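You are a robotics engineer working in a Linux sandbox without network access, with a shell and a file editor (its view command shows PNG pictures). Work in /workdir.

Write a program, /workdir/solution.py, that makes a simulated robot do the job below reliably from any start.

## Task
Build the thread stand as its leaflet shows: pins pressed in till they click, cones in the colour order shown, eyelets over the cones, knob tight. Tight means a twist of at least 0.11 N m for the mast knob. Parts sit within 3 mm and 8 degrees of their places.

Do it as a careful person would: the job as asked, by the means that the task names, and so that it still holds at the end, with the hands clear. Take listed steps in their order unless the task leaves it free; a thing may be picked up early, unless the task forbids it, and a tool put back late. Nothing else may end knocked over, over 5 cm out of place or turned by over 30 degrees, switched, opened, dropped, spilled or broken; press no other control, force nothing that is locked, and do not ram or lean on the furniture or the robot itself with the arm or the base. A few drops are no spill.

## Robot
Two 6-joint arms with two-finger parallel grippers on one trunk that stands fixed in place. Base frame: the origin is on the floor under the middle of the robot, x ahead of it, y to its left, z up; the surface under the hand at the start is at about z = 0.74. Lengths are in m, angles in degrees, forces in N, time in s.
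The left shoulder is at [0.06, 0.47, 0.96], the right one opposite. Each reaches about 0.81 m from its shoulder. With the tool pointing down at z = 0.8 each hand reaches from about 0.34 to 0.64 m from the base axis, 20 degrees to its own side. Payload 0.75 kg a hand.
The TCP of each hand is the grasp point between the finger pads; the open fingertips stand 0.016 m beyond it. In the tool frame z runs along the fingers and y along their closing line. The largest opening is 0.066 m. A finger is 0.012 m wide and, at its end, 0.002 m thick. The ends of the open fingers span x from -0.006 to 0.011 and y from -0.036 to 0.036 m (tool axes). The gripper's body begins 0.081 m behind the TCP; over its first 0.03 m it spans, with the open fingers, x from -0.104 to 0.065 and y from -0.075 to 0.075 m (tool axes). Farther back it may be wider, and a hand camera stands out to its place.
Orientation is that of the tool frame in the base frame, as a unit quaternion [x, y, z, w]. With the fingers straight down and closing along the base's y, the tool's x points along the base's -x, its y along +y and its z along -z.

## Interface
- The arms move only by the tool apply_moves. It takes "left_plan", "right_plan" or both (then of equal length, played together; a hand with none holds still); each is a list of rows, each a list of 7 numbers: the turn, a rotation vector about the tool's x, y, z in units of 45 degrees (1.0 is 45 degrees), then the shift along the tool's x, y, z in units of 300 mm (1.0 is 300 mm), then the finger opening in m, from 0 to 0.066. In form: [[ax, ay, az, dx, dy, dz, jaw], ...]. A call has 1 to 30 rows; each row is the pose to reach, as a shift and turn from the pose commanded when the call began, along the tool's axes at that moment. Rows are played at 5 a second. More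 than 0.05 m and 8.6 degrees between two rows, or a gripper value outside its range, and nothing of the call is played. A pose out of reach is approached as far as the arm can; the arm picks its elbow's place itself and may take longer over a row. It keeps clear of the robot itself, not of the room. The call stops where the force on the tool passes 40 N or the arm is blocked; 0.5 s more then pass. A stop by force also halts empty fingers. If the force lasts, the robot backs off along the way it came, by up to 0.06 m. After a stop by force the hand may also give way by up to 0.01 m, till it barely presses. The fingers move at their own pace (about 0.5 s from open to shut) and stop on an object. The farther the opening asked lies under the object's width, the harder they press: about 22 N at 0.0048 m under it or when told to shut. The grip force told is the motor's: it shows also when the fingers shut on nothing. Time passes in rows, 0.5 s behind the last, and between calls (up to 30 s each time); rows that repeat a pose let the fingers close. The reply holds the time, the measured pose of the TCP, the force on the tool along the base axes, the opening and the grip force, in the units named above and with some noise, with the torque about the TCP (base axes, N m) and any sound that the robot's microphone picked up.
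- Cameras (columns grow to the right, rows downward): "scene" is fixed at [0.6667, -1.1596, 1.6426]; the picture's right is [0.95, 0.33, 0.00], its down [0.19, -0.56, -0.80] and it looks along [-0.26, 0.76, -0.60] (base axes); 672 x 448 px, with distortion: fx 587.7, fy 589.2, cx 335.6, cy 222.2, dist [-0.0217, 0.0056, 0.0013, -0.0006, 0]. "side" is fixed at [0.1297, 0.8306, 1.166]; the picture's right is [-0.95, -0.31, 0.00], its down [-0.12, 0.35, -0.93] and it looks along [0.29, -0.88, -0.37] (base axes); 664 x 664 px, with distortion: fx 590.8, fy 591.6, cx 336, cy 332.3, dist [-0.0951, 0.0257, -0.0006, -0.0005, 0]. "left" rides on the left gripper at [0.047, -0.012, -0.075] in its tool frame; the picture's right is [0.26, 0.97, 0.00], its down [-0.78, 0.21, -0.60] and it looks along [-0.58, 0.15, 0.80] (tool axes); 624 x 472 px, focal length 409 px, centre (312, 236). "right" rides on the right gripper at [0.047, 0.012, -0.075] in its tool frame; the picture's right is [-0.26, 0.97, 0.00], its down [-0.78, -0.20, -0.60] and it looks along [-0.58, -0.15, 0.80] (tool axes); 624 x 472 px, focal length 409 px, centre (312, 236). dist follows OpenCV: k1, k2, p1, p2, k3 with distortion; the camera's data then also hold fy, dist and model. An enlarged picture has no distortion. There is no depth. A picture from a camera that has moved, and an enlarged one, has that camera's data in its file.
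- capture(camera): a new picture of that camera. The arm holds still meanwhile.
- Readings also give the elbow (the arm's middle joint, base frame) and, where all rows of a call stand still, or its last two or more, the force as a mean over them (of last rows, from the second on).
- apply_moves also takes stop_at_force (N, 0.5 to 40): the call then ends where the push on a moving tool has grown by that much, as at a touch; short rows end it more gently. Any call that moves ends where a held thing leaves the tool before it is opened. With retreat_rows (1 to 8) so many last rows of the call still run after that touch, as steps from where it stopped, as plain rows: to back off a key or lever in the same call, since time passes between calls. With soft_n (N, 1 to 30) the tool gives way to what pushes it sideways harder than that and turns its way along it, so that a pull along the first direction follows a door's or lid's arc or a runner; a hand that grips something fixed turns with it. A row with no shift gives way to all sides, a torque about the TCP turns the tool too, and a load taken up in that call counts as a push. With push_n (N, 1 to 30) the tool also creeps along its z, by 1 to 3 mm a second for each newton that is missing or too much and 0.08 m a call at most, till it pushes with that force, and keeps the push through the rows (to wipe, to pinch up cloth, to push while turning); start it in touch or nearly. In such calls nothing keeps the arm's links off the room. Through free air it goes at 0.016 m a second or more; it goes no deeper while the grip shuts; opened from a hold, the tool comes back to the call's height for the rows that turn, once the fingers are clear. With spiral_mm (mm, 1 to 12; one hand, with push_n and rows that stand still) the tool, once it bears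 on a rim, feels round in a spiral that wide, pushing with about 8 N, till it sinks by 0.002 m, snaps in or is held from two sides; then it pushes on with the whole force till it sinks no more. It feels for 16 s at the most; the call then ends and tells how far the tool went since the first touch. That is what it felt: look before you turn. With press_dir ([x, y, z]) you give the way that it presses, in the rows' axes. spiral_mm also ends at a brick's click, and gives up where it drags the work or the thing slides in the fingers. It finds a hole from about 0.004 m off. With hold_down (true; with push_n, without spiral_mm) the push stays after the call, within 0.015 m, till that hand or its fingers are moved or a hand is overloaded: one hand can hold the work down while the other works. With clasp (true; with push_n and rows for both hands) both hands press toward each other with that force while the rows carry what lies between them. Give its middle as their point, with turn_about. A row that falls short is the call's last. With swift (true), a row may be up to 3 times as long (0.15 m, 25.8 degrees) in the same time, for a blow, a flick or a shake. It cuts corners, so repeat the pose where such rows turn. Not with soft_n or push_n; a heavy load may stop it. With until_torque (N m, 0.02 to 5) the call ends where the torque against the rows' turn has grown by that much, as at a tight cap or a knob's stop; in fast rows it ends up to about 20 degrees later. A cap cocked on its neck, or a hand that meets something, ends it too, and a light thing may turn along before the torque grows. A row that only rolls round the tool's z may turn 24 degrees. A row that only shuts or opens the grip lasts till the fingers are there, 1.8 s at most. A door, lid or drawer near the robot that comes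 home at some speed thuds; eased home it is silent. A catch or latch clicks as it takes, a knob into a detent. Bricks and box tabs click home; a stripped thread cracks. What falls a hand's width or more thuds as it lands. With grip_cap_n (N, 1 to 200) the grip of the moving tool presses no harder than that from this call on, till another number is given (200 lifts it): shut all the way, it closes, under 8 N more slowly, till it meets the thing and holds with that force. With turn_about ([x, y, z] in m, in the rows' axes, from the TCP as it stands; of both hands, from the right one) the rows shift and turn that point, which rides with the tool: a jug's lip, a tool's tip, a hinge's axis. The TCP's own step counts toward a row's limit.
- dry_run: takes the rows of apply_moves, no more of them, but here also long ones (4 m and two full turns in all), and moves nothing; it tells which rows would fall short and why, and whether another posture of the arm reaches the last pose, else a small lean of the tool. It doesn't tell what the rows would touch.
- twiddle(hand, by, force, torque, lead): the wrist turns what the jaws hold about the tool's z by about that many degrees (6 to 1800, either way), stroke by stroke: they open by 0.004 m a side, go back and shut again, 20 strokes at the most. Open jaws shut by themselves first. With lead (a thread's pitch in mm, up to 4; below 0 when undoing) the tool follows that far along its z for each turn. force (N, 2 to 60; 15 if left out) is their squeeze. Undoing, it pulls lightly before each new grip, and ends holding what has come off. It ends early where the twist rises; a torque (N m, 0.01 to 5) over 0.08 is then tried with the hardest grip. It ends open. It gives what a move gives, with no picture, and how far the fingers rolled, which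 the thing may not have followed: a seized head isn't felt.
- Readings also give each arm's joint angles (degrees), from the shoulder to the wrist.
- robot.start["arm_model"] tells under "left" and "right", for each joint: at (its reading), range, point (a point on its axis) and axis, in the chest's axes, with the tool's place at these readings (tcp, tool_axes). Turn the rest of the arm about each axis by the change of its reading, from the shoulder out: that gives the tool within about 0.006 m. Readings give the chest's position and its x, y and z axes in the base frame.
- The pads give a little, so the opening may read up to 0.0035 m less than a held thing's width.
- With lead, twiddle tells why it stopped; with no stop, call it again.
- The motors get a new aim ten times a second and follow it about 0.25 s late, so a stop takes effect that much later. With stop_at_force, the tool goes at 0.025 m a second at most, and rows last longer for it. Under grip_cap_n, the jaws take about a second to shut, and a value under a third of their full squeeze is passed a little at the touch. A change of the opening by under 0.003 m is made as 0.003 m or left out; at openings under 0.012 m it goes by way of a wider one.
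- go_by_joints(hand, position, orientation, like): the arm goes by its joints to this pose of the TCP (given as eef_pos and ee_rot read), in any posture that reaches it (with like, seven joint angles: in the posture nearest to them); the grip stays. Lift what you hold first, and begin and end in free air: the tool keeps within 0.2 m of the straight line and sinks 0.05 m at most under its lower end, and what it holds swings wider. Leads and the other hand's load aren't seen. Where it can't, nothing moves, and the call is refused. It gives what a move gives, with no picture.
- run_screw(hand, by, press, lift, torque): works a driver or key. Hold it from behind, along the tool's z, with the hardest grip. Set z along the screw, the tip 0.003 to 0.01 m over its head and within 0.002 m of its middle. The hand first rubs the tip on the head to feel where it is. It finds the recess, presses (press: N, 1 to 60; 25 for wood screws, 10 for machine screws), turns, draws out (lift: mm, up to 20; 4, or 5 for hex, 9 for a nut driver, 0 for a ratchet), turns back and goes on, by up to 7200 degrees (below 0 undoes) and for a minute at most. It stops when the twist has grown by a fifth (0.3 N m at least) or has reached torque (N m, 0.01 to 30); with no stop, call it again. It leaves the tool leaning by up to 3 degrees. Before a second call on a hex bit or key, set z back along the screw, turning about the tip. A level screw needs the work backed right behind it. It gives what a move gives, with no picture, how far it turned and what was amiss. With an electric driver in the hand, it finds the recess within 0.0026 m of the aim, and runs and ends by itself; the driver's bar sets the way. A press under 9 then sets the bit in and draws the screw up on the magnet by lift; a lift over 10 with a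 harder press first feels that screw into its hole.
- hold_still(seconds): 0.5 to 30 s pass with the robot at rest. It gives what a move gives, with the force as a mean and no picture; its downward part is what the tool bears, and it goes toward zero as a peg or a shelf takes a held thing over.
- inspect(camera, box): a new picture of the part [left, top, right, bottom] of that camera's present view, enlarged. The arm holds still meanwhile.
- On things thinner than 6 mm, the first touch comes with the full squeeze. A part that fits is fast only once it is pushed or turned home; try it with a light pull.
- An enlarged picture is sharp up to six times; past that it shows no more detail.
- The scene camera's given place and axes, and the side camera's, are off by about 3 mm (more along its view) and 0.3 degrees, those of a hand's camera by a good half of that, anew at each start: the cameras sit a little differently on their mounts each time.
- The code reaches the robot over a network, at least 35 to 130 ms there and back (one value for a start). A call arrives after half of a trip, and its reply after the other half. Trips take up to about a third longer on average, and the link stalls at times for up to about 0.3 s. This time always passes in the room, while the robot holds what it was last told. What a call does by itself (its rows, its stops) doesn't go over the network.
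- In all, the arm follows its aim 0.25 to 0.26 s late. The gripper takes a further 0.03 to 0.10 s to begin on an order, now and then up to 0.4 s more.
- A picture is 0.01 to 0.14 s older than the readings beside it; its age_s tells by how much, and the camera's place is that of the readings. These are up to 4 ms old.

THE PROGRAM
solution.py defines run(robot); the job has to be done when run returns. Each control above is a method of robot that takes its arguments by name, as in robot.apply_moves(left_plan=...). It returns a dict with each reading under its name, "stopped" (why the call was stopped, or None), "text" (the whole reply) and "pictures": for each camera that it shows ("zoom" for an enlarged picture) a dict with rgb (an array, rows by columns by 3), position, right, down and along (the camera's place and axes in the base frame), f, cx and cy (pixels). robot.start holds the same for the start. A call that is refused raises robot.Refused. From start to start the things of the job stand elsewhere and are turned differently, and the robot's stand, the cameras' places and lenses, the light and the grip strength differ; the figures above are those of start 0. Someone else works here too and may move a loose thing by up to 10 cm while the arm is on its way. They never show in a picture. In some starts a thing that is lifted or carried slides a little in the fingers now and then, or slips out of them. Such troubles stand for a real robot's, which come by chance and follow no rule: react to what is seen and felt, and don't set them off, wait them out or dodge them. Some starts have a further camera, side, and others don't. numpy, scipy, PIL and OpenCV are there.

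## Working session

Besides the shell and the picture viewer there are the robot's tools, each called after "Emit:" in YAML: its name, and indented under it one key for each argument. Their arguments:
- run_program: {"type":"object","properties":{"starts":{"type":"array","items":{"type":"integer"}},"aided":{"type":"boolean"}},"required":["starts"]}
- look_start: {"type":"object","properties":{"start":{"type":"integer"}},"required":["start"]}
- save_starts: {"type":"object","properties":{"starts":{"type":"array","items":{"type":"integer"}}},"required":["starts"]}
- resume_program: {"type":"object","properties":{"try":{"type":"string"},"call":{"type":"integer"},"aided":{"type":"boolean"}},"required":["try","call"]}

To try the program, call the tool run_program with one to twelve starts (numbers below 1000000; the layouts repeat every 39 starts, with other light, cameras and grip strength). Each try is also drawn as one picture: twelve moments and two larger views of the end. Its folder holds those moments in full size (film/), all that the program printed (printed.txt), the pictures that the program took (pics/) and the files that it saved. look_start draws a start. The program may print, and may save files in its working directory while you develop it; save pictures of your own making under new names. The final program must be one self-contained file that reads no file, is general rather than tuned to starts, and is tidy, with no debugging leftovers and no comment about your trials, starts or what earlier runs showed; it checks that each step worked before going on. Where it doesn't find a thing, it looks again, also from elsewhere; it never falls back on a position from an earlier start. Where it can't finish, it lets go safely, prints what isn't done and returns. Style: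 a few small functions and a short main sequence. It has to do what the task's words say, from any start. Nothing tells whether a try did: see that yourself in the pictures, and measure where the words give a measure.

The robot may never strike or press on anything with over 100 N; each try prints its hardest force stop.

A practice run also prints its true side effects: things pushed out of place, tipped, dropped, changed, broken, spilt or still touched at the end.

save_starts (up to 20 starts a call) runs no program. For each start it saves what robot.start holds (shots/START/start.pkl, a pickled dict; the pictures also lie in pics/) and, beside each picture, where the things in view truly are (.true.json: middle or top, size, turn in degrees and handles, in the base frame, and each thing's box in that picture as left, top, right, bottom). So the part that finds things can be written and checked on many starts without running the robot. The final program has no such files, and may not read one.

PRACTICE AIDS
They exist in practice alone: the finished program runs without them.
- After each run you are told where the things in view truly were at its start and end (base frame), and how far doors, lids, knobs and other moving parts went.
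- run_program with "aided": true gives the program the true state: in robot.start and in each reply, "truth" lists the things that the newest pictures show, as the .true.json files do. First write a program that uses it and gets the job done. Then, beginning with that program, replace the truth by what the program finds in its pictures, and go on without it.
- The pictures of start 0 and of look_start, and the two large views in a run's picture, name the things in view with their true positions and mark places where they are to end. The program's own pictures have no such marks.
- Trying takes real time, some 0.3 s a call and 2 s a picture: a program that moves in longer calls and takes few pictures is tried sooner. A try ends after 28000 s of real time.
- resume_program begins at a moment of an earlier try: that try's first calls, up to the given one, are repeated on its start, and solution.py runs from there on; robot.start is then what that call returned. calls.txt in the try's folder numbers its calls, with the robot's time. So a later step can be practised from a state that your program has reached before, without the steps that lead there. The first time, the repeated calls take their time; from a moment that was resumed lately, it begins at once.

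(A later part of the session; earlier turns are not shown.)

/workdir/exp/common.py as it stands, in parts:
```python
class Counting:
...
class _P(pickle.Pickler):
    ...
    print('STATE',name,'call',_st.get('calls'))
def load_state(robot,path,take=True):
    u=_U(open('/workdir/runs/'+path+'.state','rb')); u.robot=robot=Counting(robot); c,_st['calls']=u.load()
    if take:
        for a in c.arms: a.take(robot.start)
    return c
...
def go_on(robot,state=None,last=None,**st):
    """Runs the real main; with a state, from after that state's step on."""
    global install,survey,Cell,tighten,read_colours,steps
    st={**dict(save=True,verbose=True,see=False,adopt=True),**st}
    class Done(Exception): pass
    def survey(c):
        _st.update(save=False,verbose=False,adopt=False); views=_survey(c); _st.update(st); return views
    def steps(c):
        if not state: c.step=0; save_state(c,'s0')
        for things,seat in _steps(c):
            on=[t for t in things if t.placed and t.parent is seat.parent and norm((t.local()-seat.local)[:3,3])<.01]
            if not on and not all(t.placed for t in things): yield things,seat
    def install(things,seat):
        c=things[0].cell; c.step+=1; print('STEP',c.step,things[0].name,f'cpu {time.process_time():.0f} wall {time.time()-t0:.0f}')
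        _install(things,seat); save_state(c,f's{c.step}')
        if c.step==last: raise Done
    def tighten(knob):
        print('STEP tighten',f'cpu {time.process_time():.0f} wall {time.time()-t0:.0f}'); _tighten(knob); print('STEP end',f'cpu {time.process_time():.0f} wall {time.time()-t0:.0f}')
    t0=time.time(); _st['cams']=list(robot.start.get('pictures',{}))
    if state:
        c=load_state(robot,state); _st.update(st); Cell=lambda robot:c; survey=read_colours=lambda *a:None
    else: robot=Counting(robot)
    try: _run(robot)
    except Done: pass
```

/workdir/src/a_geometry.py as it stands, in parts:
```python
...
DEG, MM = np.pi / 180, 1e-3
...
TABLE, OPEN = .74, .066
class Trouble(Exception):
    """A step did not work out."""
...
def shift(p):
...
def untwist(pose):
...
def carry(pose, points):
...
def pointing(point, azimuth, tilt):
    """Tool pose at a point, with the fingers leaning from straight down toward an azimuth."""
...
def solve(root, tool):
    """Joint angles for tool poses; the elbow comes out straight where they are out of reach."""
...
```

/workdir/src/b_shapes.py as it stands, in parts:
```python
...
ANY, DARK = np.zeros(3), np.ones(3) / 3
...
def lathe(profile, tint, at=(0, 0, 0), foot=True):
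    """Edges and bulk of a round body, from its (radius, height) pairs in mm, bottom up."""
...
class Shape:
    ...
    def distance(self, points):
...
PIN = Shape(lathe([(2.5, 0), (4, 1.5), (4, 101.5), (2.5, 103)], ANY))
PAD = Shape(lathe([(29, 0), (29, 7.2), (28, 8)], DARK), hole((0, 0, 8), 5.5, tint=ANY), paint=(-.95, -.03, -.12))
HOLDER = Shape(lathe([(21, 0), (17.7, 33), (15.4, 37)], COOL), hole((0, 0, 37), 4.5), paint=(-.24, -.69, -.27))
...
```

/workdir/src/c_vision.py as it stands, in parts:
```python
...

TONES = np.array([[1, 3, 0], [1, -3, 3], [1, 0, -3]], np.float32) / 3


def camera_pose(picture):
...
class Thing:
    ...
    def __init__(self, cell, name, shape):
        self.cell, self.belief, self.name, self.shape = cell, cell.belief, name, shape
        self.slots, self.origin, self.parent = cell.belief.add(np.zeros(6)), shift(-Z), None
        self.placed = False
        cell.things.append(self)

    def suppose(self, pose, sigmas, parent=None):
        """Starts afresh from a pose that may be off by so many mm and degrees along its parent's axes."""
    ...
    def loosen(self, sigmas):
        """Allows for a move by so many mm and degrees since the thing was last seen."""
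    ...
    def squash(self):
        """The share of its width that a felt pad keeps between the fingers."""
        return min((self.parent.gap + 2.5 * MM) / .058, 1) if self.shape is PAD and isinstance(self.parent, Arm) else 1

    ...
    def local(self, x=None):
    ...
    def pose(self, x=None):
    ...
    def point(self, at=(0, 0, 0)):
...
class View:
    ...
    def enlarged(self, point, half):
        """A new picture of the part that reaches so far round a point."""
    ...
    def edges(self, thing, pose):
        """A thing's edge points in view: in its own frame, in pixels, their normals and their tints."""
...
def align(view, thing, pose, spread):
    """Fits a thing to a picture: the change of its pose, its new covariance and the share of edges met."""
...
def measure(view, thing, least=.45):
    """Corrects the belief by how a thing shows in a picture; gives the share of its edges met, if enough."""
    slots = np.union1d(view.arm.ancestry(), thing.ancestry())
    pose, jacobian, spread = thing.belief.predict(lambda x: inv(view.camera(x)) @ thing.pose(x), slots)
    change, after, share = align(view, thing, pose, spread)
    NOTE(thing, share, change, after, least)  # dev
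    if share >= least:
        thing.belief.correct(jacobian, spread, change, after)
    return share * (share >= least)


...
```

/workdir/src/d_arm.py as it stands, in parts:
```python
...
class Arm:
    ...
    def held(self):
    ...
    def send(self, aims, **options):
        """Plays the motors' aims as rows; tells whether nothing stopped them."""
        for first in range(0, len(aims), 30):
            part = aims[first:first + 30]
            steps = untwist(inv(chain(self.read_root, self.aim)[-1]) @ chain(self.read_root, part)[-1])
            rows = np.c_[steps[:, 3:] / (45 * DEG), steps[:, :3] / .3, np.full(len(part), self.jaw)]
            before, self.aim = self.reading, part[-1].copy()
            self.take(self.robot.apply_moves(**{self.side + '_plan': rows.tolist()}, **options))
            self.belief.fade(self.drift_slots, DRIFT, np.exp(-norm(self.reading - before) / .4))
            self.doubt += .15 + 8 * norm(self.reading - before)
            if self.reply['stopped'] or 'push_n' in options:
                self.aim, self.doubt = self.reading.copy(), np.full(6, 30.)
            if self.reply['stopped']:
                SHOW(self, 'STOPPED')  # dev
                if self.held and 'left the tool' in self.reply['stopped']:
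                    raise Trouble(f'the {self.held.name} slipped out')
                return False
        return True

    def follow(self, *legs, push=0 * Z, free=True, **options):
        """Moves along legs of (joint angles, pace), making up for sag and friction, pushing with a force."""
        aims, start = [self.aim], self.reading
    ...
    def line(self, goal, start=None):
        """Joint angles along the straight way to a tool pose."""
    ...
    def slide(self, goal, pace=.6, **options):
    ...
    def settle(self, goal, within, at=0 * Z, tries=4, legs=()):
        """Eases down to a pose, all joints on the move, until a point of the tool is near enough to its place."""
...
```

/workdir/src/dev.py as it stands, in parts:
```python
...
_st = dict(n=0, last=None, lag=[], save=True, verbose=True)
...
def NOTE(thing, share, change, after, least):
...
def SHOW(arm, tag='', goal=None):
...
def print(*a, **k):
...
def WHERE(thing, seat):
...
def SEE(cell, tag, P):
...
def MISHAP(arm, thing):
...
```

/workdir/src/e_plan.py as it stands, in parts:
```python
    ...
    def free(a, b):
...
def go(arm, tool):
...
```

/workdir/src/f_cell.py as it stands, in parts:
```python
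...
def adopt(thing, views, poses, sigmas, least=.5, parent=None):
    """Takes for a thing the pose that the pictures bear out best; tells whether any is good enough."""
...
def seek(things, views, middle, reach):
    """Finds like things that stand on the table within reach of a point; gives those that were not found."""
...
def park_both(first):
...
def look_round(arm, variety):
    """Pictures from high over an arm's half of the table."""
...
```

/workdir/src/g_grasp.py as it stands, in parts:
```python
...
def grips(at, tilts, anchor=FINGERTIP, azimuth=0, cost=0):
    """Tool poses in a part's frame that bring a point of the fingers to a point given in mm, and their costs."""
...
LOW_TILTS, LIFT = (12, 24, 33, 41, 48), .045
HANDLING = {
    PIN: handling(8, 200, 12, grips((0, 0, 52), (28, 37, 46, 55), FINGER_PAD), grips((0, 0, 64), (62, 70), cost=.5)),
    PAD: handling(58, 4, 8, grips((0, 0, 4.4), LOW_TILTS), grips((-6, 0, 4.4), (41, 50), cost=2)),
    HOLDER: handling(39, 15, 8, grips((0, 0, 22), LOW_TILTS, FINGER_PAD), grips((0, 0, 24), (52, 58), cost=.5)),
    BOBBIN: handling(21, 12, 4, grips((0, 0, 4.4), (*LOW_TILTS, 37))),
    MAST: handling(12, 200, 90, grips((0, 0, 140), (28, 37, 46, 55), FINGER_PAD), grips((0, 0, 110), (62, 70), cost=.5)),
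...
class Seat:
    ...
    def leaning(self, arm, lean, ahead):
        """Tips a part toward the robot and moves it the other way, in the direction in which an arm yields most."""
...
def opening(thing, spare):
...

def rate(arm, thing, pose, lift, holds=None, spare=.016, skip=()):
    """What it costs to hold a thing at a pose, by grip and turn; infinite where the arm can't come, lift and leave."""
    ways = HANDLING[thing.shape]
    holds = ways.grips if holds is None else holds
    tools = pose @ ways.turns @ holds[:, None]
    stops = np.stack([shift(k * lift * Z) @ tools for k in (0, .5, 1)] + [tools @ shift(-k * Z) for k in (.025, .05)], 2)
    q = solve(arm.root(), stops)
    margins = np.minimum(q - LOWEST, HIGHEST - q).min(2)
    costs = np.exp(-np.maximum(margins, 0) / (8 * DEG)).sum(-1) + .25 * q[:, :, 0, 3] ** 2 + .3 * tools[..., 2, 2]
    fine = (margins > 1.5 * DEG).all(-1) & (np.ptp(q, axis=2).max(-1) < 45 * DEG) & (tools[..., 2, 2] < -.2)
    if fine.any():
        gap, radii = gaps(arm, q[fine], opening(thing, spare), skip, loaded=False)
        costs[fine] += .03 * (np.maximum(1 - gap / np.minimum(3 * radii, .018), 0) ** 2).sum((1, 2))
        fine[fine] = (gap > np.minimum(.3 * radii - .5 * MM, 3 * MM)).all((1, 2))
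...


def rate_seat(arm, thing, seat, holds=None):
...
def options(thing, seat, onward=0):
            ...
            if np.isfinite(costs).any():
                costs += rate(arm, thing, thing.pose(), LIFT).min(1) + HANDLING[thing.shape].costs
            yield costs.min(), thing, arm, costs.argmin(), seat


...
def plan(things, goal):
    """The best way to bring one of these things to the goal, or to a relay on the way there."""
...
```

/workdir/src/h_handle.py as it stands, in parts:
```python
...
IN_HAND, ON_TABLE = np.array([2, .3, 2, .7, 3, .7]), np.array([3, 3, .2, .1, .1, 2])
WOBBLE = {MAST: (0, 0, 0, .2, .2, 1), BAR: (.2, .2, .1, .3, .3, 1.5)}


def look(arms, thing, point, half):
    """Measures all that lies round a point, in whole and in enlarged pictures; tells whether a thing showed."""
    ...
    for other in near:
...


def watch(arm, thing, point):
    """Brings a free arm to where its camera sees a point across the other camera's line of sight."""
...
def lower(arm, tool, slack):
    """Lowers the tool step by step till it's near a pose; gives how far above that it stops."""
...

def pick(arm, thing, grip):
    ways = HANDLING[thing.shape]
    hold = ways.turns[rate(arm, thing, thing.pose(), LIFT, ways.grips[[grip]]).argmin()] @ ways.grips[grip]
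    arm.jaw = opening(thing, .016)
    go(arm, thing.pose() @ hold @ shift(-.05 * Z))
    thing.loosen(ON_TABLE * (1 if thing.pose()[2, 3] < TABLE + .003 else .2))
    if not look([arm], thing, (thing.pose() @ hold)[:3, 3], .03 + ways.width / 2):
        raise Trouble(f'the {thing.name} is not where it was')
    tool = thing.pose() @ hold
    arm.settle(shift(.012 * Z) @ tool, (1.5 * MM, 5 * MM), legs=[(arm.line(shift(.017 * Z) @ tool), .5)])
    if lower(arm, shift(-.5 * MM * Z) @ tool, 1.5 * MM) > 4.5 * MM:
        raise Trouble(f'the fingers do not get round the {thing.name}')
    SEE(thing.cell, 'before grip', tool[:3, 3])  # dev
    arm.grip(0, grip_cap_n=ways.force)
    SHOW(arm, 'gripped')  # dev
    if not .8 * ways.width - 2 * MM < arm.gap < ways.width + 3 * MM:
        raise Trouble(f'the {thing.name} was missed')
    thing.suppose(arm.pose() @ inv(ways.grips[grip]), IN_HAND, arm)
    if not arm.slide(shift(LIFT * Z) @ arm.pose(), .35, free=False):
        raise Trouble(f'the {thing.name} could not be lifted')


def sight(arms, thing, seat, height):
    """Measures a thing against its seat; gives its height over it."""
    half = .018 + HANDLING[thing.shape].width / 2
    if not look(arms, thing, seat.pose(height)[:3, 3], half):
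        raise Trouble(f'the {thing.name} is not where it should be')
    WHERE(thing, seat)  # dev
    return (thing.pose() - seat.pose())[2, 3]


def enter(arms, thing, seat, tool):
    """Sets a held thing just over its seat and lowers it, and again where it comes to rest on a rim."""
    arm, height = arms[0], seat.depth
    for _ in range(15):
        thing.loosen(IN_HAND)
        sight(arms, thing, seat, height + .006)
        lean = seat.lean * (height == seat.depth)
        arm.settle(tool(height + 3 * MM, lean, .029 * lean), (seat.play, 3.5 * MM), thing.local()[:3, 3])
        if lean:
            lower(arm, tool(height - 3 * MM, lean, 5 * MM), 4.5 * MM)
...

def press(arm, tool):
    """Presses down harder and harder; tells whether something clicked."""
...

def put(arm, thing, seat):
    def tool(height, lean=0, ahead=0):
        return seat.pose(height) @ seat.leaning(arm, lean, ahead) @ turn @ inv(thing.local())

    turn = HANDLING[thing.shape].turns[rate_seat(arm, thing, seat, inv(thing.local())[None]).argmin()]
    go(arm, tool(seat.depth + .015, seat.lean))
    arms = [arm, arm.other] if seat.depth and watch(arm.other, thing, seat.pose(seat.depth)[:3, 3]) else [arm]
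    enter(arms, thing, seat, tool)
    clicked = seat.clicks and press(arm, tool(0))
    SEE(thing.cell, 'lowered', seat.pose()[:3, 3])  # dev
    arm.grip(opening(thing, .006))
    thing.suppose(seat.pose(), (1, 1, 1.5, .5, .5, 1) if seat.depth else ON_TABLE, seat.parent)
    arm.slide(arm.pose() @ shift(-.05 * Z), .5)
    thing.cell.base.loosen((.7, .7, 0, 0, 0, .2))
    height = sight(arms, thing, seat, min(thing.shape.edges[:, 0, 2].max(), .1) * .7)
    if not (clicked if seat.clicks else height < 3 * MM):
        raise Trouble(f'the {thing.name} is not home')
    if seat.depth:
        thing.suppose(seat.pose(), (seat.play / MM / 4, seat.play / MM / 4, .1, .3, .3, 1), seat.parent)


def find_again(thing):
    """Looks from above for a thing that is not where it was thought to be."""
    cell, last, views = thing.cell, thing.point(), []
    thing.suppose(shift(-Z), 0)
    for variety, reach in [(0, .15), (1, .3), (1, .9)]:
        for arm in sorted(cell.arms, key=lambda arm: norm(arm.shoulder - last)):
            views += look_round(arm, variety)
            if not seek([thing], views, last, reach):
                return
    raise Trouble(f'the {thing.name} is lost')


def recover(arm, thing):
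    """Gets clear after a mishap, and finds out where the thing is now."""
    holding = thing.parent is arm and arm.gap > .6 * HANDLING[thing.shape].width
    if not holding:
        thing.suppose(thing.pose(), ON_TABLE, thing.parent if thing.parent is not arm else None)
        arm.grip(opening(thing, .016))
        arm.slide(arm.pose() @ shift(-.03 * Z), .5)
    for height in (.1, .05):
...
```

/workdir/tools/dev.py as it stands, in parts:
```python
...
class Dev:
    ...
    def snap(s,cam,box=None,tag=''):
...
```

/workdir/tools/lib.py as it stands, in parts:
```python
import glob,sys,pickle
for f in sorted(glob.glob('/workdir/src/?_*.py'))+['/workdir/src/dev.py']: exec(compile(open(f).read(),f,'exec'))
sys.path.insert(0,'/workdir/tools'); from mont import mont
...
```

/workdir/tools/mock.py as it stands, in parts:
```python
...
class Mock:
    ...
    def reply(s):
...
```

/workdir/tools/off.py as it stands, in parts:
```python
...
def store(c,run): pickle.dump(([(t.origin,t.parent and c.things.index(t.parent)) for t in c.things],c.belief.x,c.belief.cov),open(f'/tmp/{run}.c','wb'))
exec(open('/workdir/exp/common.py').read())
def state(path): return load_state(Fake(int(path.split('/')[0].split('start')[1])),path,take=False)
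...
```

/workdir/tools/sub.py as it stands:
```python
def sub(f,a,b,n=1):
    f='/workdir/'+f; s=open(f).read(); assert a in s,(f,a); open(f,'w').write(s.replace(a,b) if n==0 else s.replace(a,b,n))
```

```bash
cd /workdir; ls -la runs/037_start0/*.state | head -3; python - <<'EOF'
exec(open('tools/sub.py').read())
sub('src/c_vision.py',"min((self.parent.gap + 2.5 * MM) / .058, 1)","min((self.parent.gap + .4 * MM) / .0574, 1)")
sub('src/b_shapes.py',"lathe([(29, 0), (29, 7.2), (28, 8)], DARK)","lathe([(28.7, 0), (28.7, 7.2), (27.9, 8)], DARK)")
sub('src/c_vision.py','''    change, after, share = align(view, thing, pose, spread)
    NOTE(thing''','''    zoom = np.r_[inv(pose)[:3, 3], 0 * Z] * SIZE_ERROR / thing.shape.span
    spread += np.outer(zoom, zoom)
    change, after, share = align(view, thing, pose, spread)
    NOTE(thing''')
sub('src/c_vision.py',"np.float32) / 3\n","np.float32) / 3\nSIZE_ERROR = .25 * MM\n")
s=open('src/h_handle.py').read()
a=s.index('def look('); b=s.index('def watch(')
s=s[:a]+'''def locate(thing, views):
    """Fits a thing to pictures, allowing for a small move and for a big one; tells whether it showed."""
    belief, outcomes = thing.belief, []
    x, cov, (small, big) = belief.x, belief.cov, MOVES[thing.parent in thing.cell.arms]
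    for sigmas, least, order in [(small, .4, views), (big, .45, views), (big, .45, views[::-1])]:
        belief.x, belief.cov = x.copy(), cov.copy()
        for move in (sigmas, .3 * small):
            thing.loosen(move)
            shares = [measure(view, thing, least) for view in order]
        outcomes.append((sum(shares) - least * (1 + np.count_nonzero(shares)) / 2, belief.x, belief.cov))
        LOCATE(thing, shares)  # dev
        if min(shares) > .6:
            break
    merit, belief.x, belief.cov = max(outcomes, key=lambda outcome: outcome[0])
    return merit > 0


def look(arms, thing, point, half):
    """Measures all that lies round a point, in whole and in enlarged pictures; tells whether a thing showed."""
    LOOK(arms, thing, point, half)  # dev
    near = [other for other in thing.cell.parts if other is not thing and other.parent not in other.cell.arms
            and other.shape.distance(carry(inv(other.pose()), point[None])) < half + .06]
    for other in near:
        other.loosen(np.multiply(WOBBLE.get(other.shape, 0), other.placed))
    views = [arm.snap() for arm in arms[::-1]]
    for view, other in product(views, near):
        measure(view, other, .4)
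    zooms = [view.enlarged(point, half) for view in views]
    for view, other in product(zooms, near):
        measure(view, other, .4)
    return locate(thing, views + zooms)


'''+s[b:]
s=s.replace('''WOBBLE =''','''MOVES = {True: (IN_HAND, np.array([7, .5, 7, 1, 10, 1])), False: (.4 * ON_TABLE, np.array([9, 9, 5, 2, 2, 6]))}
WOBBLE =''')
open('src/h_handle.py','w').write(s)
open('src/dev.py','a').write('''def LOCATE(thing, shares):
    if _st.get('locate', True): print('   locate', thing.name, np.round(shares, 2), 'own', (thing.belief.x[thing.slots]/np.repeat([MM, DEG], 3)).round(1))
def LOOK(arms, thing, point, half):
    if _st.get('record') and 'dump' in globals():
        os.makedirs('looks', exist_ok=True); dump(thing.cell, f"looks/{_st['calls']}", (thing.cell, arms, thing, point, half)); print('   LOOK', _st['calls'], thing.name)
''')
sub('exp/common.py',"def load_state(","""def dump(c,name,what):
    with open(name,'wb') as f: p=_P(f); p.robot=c.robot; p.dump(what)
def load_state(""")
sub('exp/common.py',"adopt=True),","adopt=True,record=True),")
EOF
grep -n "loosen" src/*.py
```

```text
-rw-r--r-- 1 agent agent 354191 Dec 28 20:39 runs/037_start0/mishap1067.state
-rw-r--r-- 1 agent agent 354186 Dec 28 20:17 runs/037_start0/s0.state
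-rw-r--r-- 1 agent agent 354188 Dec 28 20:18 runs/037_start0/s1.state
src/c_vision.py:29:    def loosen(self, sigmas):
src/h_handle.py:17:            thing.loosen(move)
src/h_handle.py:33:        other.loosen(np.multiply(WOBBLE.get(other.shape, 0), other.placed))
src/h_handle.py:82:    thing.loosen(ON_TABLE * (1 if thing.pose()[2, 3] < TABLE + .003 else .2))
src/h_handle.py:112:        thing.loosen(IN_HAND)
src/h_handle.py:124:        thing.loosen(IN_HAND)
src/h_handle.py:158:    thing.cell.base.loosen((.7, .7, 0, 0, 0, .2))
src/i_job.py:26:    knob.loosen((.2, .2, .4, .2, .2, 0))
```

```bash
cd /workdir; python - <<'EOF'
exec(open('tools/sub.py').read())
s=open('src/h_handle.py').read()
a=s.index('def pick(')
s=s[:a]+'''def pick(arm, thing, grip):
    ways, support = HANDLING[thing.shape], thing.parent
    hold = ways.turns[rate(arm, thing, thing.pose(), lift(thing), ways.grips[[grip]]).argmin()] @ ways.grips[grip]
    arm.jaw = opening(thing, .016)
    go(arm, thing.pose() @ hold @ shift(-.05 * Z))
    thing.loosen(ON_TABLE * (thing.pose()[2, 3] < TABLE + .003))
    if not look([arm], thing, (thing.pose() @ hold)[:3, 3], .03 + ways.width / 2):
        raise Trouble(f'the {thing.name} is not where it was')
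    tool, height = thing.pose() @ hold, lift(thing)
    arm.settle(shift(.012 * Z) @ tool, (1.5 * MM, 5 * MM), legs=[(arm.line(shift(.017 * Z) @ tool), .5)])
    if lower(arm, shift(-.5 * MM * Z) @ tool, 1.5 * MM) > 4.5 * MM:
        raise Trouble(f'the fingers do not get round the {thing.name}')
    SEE(thing.cell, 'before grip', tool[:3, 3])  # dev
    arm.grip(0, grip_cap_n=ways.force)
    SHOW(arm, 'gripped')  # dev
    if not .7 * ways.width - MM < arm.gap < ways.width + 3 * MM:
        raise Trouble(f'the {thing.name} was missed')
    thing.suppose(arm.pose() @ inv(ways.grips[grip]), IN_HAND, arm)
    thing.seat = None
    if not arm.slide(shift(height * Z) @ arm.pose(), .35, free=False):
        raise Trouble(f'the {thing.name} could not be lifted')
    if support is thing.cell.rack:
        support.loosen(ON_TABLE * [1, 1, 0, 0, 0, .5])


def sight(arms, thing, seat, height):
    """Measures a thing against its seat; gives its height over it."""
    half = .018 + HANDLING[thing.shape].width / 2
    if not look(arms, thing, seat.pose(height)[:3, 3], half):
        raise Trouble(f'the {thing.name} is not where it should be')
    WHERE(thing, seat)  # dev
    return (thing.pose() - seat.pose())[2, 3]


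def enter(arms, thing, seat, tool):
    """Sets a held thing just over its seat and lowers it, and again where it comes to rest on a rim."""
    arm, height = arms[0], seat.depth
    for _ in range(15):
        sight(arms, thing, seat, height + .006)
        lean = seat.lean * (height == seat.depth)
        hover = tool(height + .015, lean)
        if (np.abs(hover - arm.pose())[:3] > [.08, .08, .08, .012]).any():
            arm.settle(hover, (4 * MM, 6 * MM), thing.local()[:3, 3])
            continue
        arm.settle(tool(height + 3 * MM, lean, .029 * lean), (seat.play, 3.5 * MM), thing.local()[:3, 3])
        if lean:
            lower(arm, tool(height - 3 * MM, lean, 5 * MM), 4.5 * MM)
            arm.slide(tool(height - 3 * MM, lean, -6 * MM), .08, free=False)
            arm.slide(tool(height - 6 * MM, 0, -4 * MM), .1, free=False)
        SEE(thing.cell, 'over mouth', seat.pose(height)[:3, 3])  # dev
        lower(arm, tool(max(height - 7 * MM, seat.drop)), 2 * MM)
        if not seat.depth:
            return
        if sight(arms, thing, seat, height) < max(height - 3.5 * MM, seat.drop + 3 * MM):
            height = seat.drop + lower(arm, tool(seat.drop), 2 * MM)
            if height < seat.drop + 4 * MM:
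                return
        arm.slide(tool(height + .01), .3)
    raise Trouble(f'the {thing.name} does not go in')


'''+s[s.index('def press('):s.index('def put(')]+'''def put(arm, thing, seat):
    def tool(height, lean=0, ahead=0):
        return seat.pose(height) @ seat.leaning(arm, lean, ahead) @ turn @ inv(thing.local())

    turn = HANDLING[thing.shape].turns[rate_seat(arm, thing, seat, inv(thing.local())[None]).argmin()]
    go(arm, tool(seat.depth + .015, seat.lean))
    arms = [arm, arm.other] if seat.depth and watch(arm.other, thing, seat.pose(seat.depth)[:3, 3]) else [arm]
    enter(arms, thing, seat, tool)
    if seat.clicks and not press(arm, tool(0)):
        raise Trouble(f'the {thing.name} did not click')
    SEE(thing.cell, 'lowered', seat.pose()[:3, 3])  # dev
    thing.suppose(seat.pose(), (1, 1, 1.5, .5, .5, 1) if seat.depth else ON_TABLE, seat.parent)
    thing.seat = seat
    arm.grip(opening(thing, .006))
    arm.slide(arm.pose() @ shift(-.05 * Z), .5)
    thing.cell.base.loosen((.7, .7, 0, 0, 0, .2))
    sight(arms, thing, seat, min(thing.shape.edges[:, 0, 2].max(), .1) * .7)


def find_again(thing, seat):
    """Looks from above for a thing that is not where it was thought to be: at its seat, then ever farther off."""
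    cell, last, views = thing.cell, thing.point(), []
    thing.suppose(shift(-Z), 0)
    for variety, reach in [(0, .15), (1, .3), (1, .9)]:
        for arm in sorted(cell.arms, key=lambda arm: norm(arm.shoulder - last)):
            views += look_round(arm, variety)
            mated = [seat.pose(height) for height in np.arange(0, seat.depth, .012)]
            thing.seat = seat if adopt(thing, views, mated, (1, 1, 4, 2, 2, 1), parent=seat.parent) else None
            if thing.seat or not seek([thing], views, last, reach):
                return
    raise Trouble(f'the {thing.name} is lost')


def recover(arm, thing, seat):
    """Gets clear after a mishap, and finds out where the thing is now."""
    if arm.held and arm.gap < .6 * HANDLING[thing.shape].width:
        thing.suppose(thing.pose(), ON_TABLE)
    if not arm.held:
        arm.grip(opening(thing, .016))
        arm.slide(arm.pose() @ shift(-.03 * Z), .5)
    for height in (.1, .05):
        with suppress(Trouble):
            go(arm, shift(height * Z) @ arm.pose())
            break
    if not arm.held:
        park_both(arm)
        if thing.parent is not thing.cell.rack:
            find_again(thing, seat)


def install(things, goal):
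    """Brings one of these like things to a seat, by way of a relay if need be, and tries again after a mishap."""
    things = [thing for thing in things if not thing.placed]
    for _ in range(8):
        thing, arm, grip, seat = plan(things, goal)
        try:
            if thing.parent is not arm:
                pick(arm, thing, grip)
            put(arm, thing, seat)
            park_both(arm.other)
        except Trouble as trouble:
            print(f'Trying again: {trouble}.')
            MISHAP(arm, thing)  # dev
            recover(arm, thing, seat)
        if thing.seat is goal and (thing.pose() - goal.pose())[2, 3] < 3 * MM:
            if goal.depth:
                thing.placed = True
                thing.suppose(goal.pose(), (goal.play / MM / 4, goal.play / MM / 4, .1, .3, .3, 1), goal.parent)
            return
        things = [thing]
    raise Trouble(f'the {things[0].name} is not in its place')
'''
open('src/h_handle.py','w').write(s)
sub('src/c_vision.py',"        self.placed = False\n","        self.seat, self.placed = None, False\n")
sub('src/g_grasp.py','''def rate(arm,''','''def lift(thing):
    """How far a thing has to be lifted to come free."""
    return max(LIFT, (thing.seat.pose(thing.seat.depth + .015) - thing.pose())[2, 3] if thing.seat else 0)


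def rate(arm,''')
sub('src/g_grasp.py',"rate(arm, thing, thing.pose(), LIFT)","rate(arm, thing, thing.pose(), lift(thing))")
sub('src/g_grasp.py',"def rate(arm, thing, pose, lift, holds","def rate(arm, thing, pose, rise, holds")
sub('src/g_grasp.py',"shift(k * lift * Z)","shift(k * rise * Z)")
sub('src/d_arm.py','''                if self.held and 'left the tool' in self.reply['stopped']:
                    raise Trouble(f'the {self.held.name} slipped out')
''','''                if (thing := self.held) and 'left the tool' in self.reply['stopped']:
                    thing.suppose(thing.pose(), 0)
                    raise Trouble(f'the {thing.name} slipped out')
''')
sub('src/d_arm.py','''                return True
        return False

    def grip''','''                return
        if norm(miss) > .012:
            raise Trouble(f'the {self.side} hand does not get to its place')

    def grip''')
sub('exp/common.py',"c,_st['calls']=u.load()\n","c,_st['calls']=u.load()\n    for t in c.things: t.__dict__.setdefault('seat',None)\n")
EOF
cat > exp/r.py <<'EOF'
def run(robot):
    c=load_state(robot,'037_start0/s4'); arm=c.arms[0]
    for x,y,tilt,az in [(.213,-.005,12,-114),(.213,-.005,12,-70),(.213,-.005,33,-90),(.24,0,12,-114),(.27,0,12,-114),(.213,.08,12,-90),(.213,.16,12,-90),(.17,.2,12,-90),(.213,-.1,24,-80)]:
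        goal=pointing(np.array([x,y,.759]),az*DEG,tilt*DEG); st=untwist(inv(arm.read_pose)@goal)
        r=robot.dry_run(left_plan=[[*(st[3:]/(45*DEG)),*(st[:3]/.3),.06]]); _st['calls']+=1
        print(x,y,tilt,az,(solve(arm.read_root,goal)/DEG).round(),r['text'][:330].replace('\n',' '))
    HANDLING[PAD].force=12
    go_on(Counting(robot,217),'037_start0/s4',last=8)
EOF
python build.py exp/common.py exp/r.py
```

```text
1587 lines
```

Emit:
resume_program:
  try: "runs/037_start0"
  call: 208
  aided: true

```text
start 0: the program ran to its end; ended at 1114 s after 885 calls; force stops 0; side effects: none; picture: runs/038_start0/film.png
truly, at the start (base frame, m): felt pad middle [0.307, -0.322, 0.744], turned 17.0 degrees; cone holder middle [0.382, -0.517, 0.759], turned -79.0 degrees; overlock cone middle [0.473, 0.192, 0.795], turned 179.0 degrees; felt pad middle [0.616, -0.39, 0.744], turned -58.0 degrees; cone holder middle [0.39, -0.372, 0.759], turned 148.0 degrees; overlock cone middle [0.349, 0.36, 0.795], turned -179.0 degrees; felt pad middle [0.29, -0.522, 0.744], turned 129.0 degrees; cone holder middle [0.199, -0.508, 0.759], turned -165.0 degrees; overlock cone middle [0.459, 0.321, 0.795], turned 19.0 degrees; felt pad middle [0.214, -0.357, 0.744], turned 101.0 degrees; cone holder middle [0.299, -0.236, 0.759], turned 6.0 degrees; overlock cone middle [0.553, 0.283, 0.795], turned -136.0 degrees; mast middle [0.485, -0.49, 0.856], turned -90.0 degrees; guide bar middle [0.227, 0.245, 0.746], turned -91.0 degrees; wound bobbin middle [0.265, -0.055, 0.745], turned -123.0 degrees; spool pin middle [0.485, -0.29, 0.795], turned -90.0 degrees
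truly, at the end (base frame, m): felt pad middle [0.222, 0.015, 0.744], turned -105.0 degrees; cone holder middle [0.382, -0.517, 0.759], turned -79.0 degrees; overlock cone middle [0.473, 0.192, 0.795], turned 179.0 degrees; felt pad middle [0.616, -0.39, 0.744], turned -58.0 degrees; cone holder middle [0.39, -0.372, 0.759], turned 148.0 degrees; overlock cone middle [0.349, 0.36, 0.795], turned -179.0 degrees; felt pad middle [0.29, -0.522, 0.744], turned 129.0 degrees; cone holder middle [0.199, -0.508, 0.759], turned -165.0 degrees; overlock cone middle [0.459, 0.321, 0.795], turned 19.0 degrees; felt pad middle [0.214, -0.357, 0.744], turned 101.0 degrees; cone holder middle [0.299, -0.236, 0.759], turned 6.0 degrees; overlock cone middle [0.553, 0.283, 0.795], turned -136.0 degrees; mast middle [0.484, -0.49, 0.856], turned -89.0 degrees; guide bar middle [0.227, 0.245, 0.746], turned -91.0 degrees; wound bobbin middle [0.265, -0.055, 0.745], turned -123.0 degrees; spool pin middle [0.392, 0.064, 0.795], turned 36.0 degrees
```

```bash
cd /workdir && ls && ls runs | tail -20 && wc -l src/*.py && head -c 6000 runs/038_start0/log.txt
```

```text
build.py
exp
pics
runs
shots
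solution.py
src
src_old1
src_old2
src_old3
src_old4
start0
tools
view
026_start4
027_start4
028_start4
029_start4
030_start4
031_start4
032_start4
033_start4
034_start4
035_start4
036_start4
037_start0
037_start19
037_start2
037_start23
037_start28
037_start3
037_start34
037_start7
038_start0
  162 src/a_geometry.py
  139 src/b_shapes.py
  278 src/c_vision.py
  165 src/d_arm.py
   56 src/dev.py
   79 src/e_plan.py
  142 src/f_cell.py
  130 src/g_grasp.py
  220 src/h_handle.py
  142 src/i_job.py
 1513 total
0.213 -0.005 12 -114 [-69.  41.  90. -13.  42.  54.] left hand would fall short: row 1 (row 1: the arm would meet the robot's body; short by 0.088 m and 17.0 degrees; no clear posture reaches the last pose from here; it does with the tool turned by [12.0, 27.0, -6.0] degrees about the base axes)
0.213 -0.005 12 -70 [-72.  39.  93.   1.  36.  -3.] left hand would fall short: row 1 (row 1: the arm would meet the robot's body; short by 0.099 m and 13.0 degrees; no clear posture reaches the last pose from here)
0.213 -0.005 33 -90 [-67.  35. 109. -69.  13.  88.] left hand would fall short: row 1 (row 1: the arm would meet the robot's body; short by 0.107 m and 18.0 degrees; no clear posture reaches the last pose from here; it does with the tool turned by [0.0, 25.0, -16.0] degrees about the base axes)
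0.24 0 12 -114 [-66.  41.  88. -13.  43.  58.] every row is in reach
0.27 0 12 -114 [-62.  44.  84. -13.  46.  60.] every row is in reach
0.213 0.08 12 -90 [-66.  29. 113. -11.  27.  33.] left hand would fall short: row 1 (row 1: the arm would meet the robot's body; short by 0.088 m and 16.0 degrees; no clear posture reaches the last pose from here; it does with the tool turned by [0.0, 29.0, -6.0] degrees about the base axes)
0.213 0.16 12 -90 [-60.  21. 130. -18.  19.  46.] left hand would fall short: row 1 (row 1: the arm would meet the robot's body; short by 0.078 m and 16.0 degrees; no clear posture reaches the last pose from here; it does with the tool turned by [0.0, 29.0, -6.0] degrees about the base axes)
0.17 0.2 12 -90 [-64.  16. 142. -25.  13.  49.] left hand would fall short: row 1 (row 1: the arm would meet the robot's body; short by 0.123 m and 27.0 degrees; no clear posture reaches the last pose from here)
0.213 -0.1 24 -80 [-74.  48.  77.  -5.  31.   9.] left hand would fall short: row 1 (row 1: the arm would meet the robot's body; short by 0.12 m and 16.0 degrees; no clear posture reaches the last pose from here)
STEP 5 felt pad cpu 1 wall 0
PLAN felt pad at [ 311. -317.  740.] right cost 0.3 tilt 12 off 0 goal [ 0.  0. 18.]
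   LOOK 210 felt pad
   fit 1 r base share 1.00 n 13 w 1.8 d [1.2 0.1 0.6] [ 0.  -0.1 -0. ] sd [0.3  0.4  0.34 0.04 0.06 0.09] 
   fit 2 r felt pad share 0.81 n 16 w 0.6 d [-0.4 -0.4  0.3] [-0.  0.  0.] sd [0.41 0.68 0.94 0.07 0.07 0.07] 
   fit 3 r cone holder share 0.72 n 81 w 3.0 d [-0.8  2.2 -1.6] [ 0. -0.  0.] sd [0.17 0.29 0.24 0.06 0.07 0.06] 
   fit cone holder not in view
   fit base not in view
   fit felt pad not in view
   fit 4 r cone holder share 0.85 n 81 w 2.2 d [-0.8  1.8 -1.7] [-0. -0.  0.] sd [0.14 0.23 0.2  0.06 0.07 0.06] 
   fit cone holder not in view
   fit 5 r felt pad share 0.80 n 65 w 0.5 d [-0.2 -0.7  0.2] [-0.   0.   0.5] sd [0.05 0.1  0.16 0.12 0.12 2.03] 
   fit 6 r felt pad share 0.87 n 65 w 0.8 d [-0.2 -0.2  0.3] [-0.   0.   0.4] sd [0.04 0.08 0.14 0.12 0.11 1.95] 
   fit 7 r felt pad share 0.85 n 65 w 0.4 d [ 0.  -0.   0.2] [-0.   0.   0.3] sd [0.05 0.09 0.15 0.11 0.11 1.92] 
   fit 8 r felt pad share 0.90 n 66 w 0.9 d [-0.2 -0.2  0.3] [-0.   0.   0.2] sd [0.04 0.08 0.13 0.11 0.1  1.89] 
   locate felt pad [0.85 0.9 ] own [ 1.7 -1.8 -0.3 -0.  -0.1  1.4]
344.6 r settle p [ 309.4 -316.4  771.2] err [-0.5 -0.4 -0.8] [-0.1 -0.3 -0.2] F [ 1.1 -0.8  2.2] M [-0.02, 0.05, 0.03] gap 0.0659 0.1  
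346.1 r lower 0.7 p [ 311.9 -314.8  760.2] err [2.  1.2 0.7] [ 0.3 -0.1  0.5] F [-3.  -0.3  1.3] M [-0.04, 0.06, -0.02] gap 0.0659 0.0  
347.6 r gripped p [ 312.9 -314.7  760.4]  F [-3.21 -0.78  2.17] M [0.04, 0.03, 0.04] gap 0.0511 8.2  
   watch left merit 2.31 az 177 el 1 dist 0.18
   LOOK 226 felt pad
   fit 9 l base share 0.90 n 88 w 0.4 d [-0.1  0.1 -0.2] [ 0.  0. -0.] sd [0.52 0.23 0.22 0.04 0.04 0.07] 
   fit 10 l pin share 0.84 n 58 w 1.1 d [-0.3 -0.2  0.3] [-0.2 -0.1 -0. ] sd [0.51 0.23 0.21 0.14 0.27 1.  ] 
   fit 11 l pin share 0.79 n 54 w 0.7 d [-0.1 -0.   0.2] [0.1 0.1 0. ] sd [0.45 0.14 0.13 0.12 0.3  1.  ] 
   fit 12 l pin share 0.88 n 40 w 2.6 d [ 1.  -0.3 -0.9] [ 0.2 -0.1 -0. ] sd [0.44 0.29 0.11 0.2  0.27 1.  ] 
   fit 13 r base share 0.98 n 120 w 0.9 d [-0.3  0.2  0.2] [ 0.  0. -0.] sd [0.08 0.07 0.13 0.04 0.04 0.03] 
   fit pin not in view
   fit 14 r pin share 0.30 n 16 w 0.7 d [-0.1  0.1  0. ] [-0.  -0.1 -0. ] sd [0.25 0.22 0.56 0.12 0.26 1.  ] FAIL
   fit pin not in view
   fit base not in view
   fit pin not in view
   fit 15 l pin share 0.79 n 38 w 2.1 d [-0.7  0.   0.7] [0. 0. 0.] sd [0.41 0.15 0.07 0.1  0.29 1.  ] 
   fit pin not in view
   fit 16 r base share 0.93 n 113 w 0.8 d [-0.1  0.   0.2] [ 0. -0. -0.] sd [0.07 0.06 0.12 0.04 0.04 0.03] 
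   fit pin not in view
   fit 17 r pin share 0.28 n 16 w 1.1 d [-0.2  0.1  0.1] [-0.  -0.2  0. ] sd [0.23 0.21 0.54 0.11 0.25 1.  ] FAIL
   fit pin not in view
   fit 18 l felt pad share 0.65 n 84 w 0.9 d [ 0.8 -0.4 -0.5] [-0.8 -0.8 -0.1] sd [0.39 0.63 0.08 0.21 0.15 0.99] 
   fit 19 r felt pad share 0.73 n 72 w 2.2 d [ 0.5  0.3 -0.3] [-0.1  0.1 -1.3] sd [0.11 0.06 0.14 0.19 0.14 0.62] 
   fit 20 l felt pad share 0.56 n 85 w 1.3 d [-0.8  1.1 -0.1] [-0. -0. -0.] sd [0.26 0.41 0.04 0.11 0.09 0.6 ] 
   fit 21 r felt pad share 0.71 n 72 w 1.4 d [ 0.3  0.1 -0.3] [-0.   0.  -0.4] sd [0.09 0.05 0.12 0.12 0.1  0.46] 
   fit 22 l felt pad share 0.65 n 85 w 0.3 d [-0.2  0.1  0. ] [ 0.  -0.1 -0. ] sd [0.36 0.55 0.07 0.16 0.14 0.5 ] 
   fit 23 r felt pad share 0.76 n 71 w 0.8 d [ 0.2  0.  -0.2] [-0.   0.1 -0.1] sd [0.1  0.06 0.13 0.16 0.14 0.44] 
   fit 24 l felt pad share 0.55 n 85 w 1.1 d [-0.8  1.2 -0.1] [-0. -0. -0.] sd [0.24 0.38 0.04 0.11 0.09 0.44] 
   fit 25 r felt pad share 0.72 n 72 w 0.9 d [ 0.3  0.  -0.2] [-0.   0.  -0.1] sd [0.08 0.05 0.11 0.11 0.09 0.39] 
   locate felt pad [0.65 0.76 0.55 0.72] own [-0.7  0.3  0.6  1.3 -0.8  1.8]
   fit 26 l felt pad share 0.55 n 89 w 3.2 d [-3.4  4.1 -0.9] [-1.5 -1.1  0.6] sd [0.45 0.72 0.09 0.22 0.16 1.2 ] 
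   fit 27 r felt pad share 0.73 n 72 w 5.9 d [ 2.  -0.3  0.2] [-0.2  0.2 -1.9] sd [0.1  0.06 0.13 0.21 0.16 0.66] 
   fit 28 l fe
```

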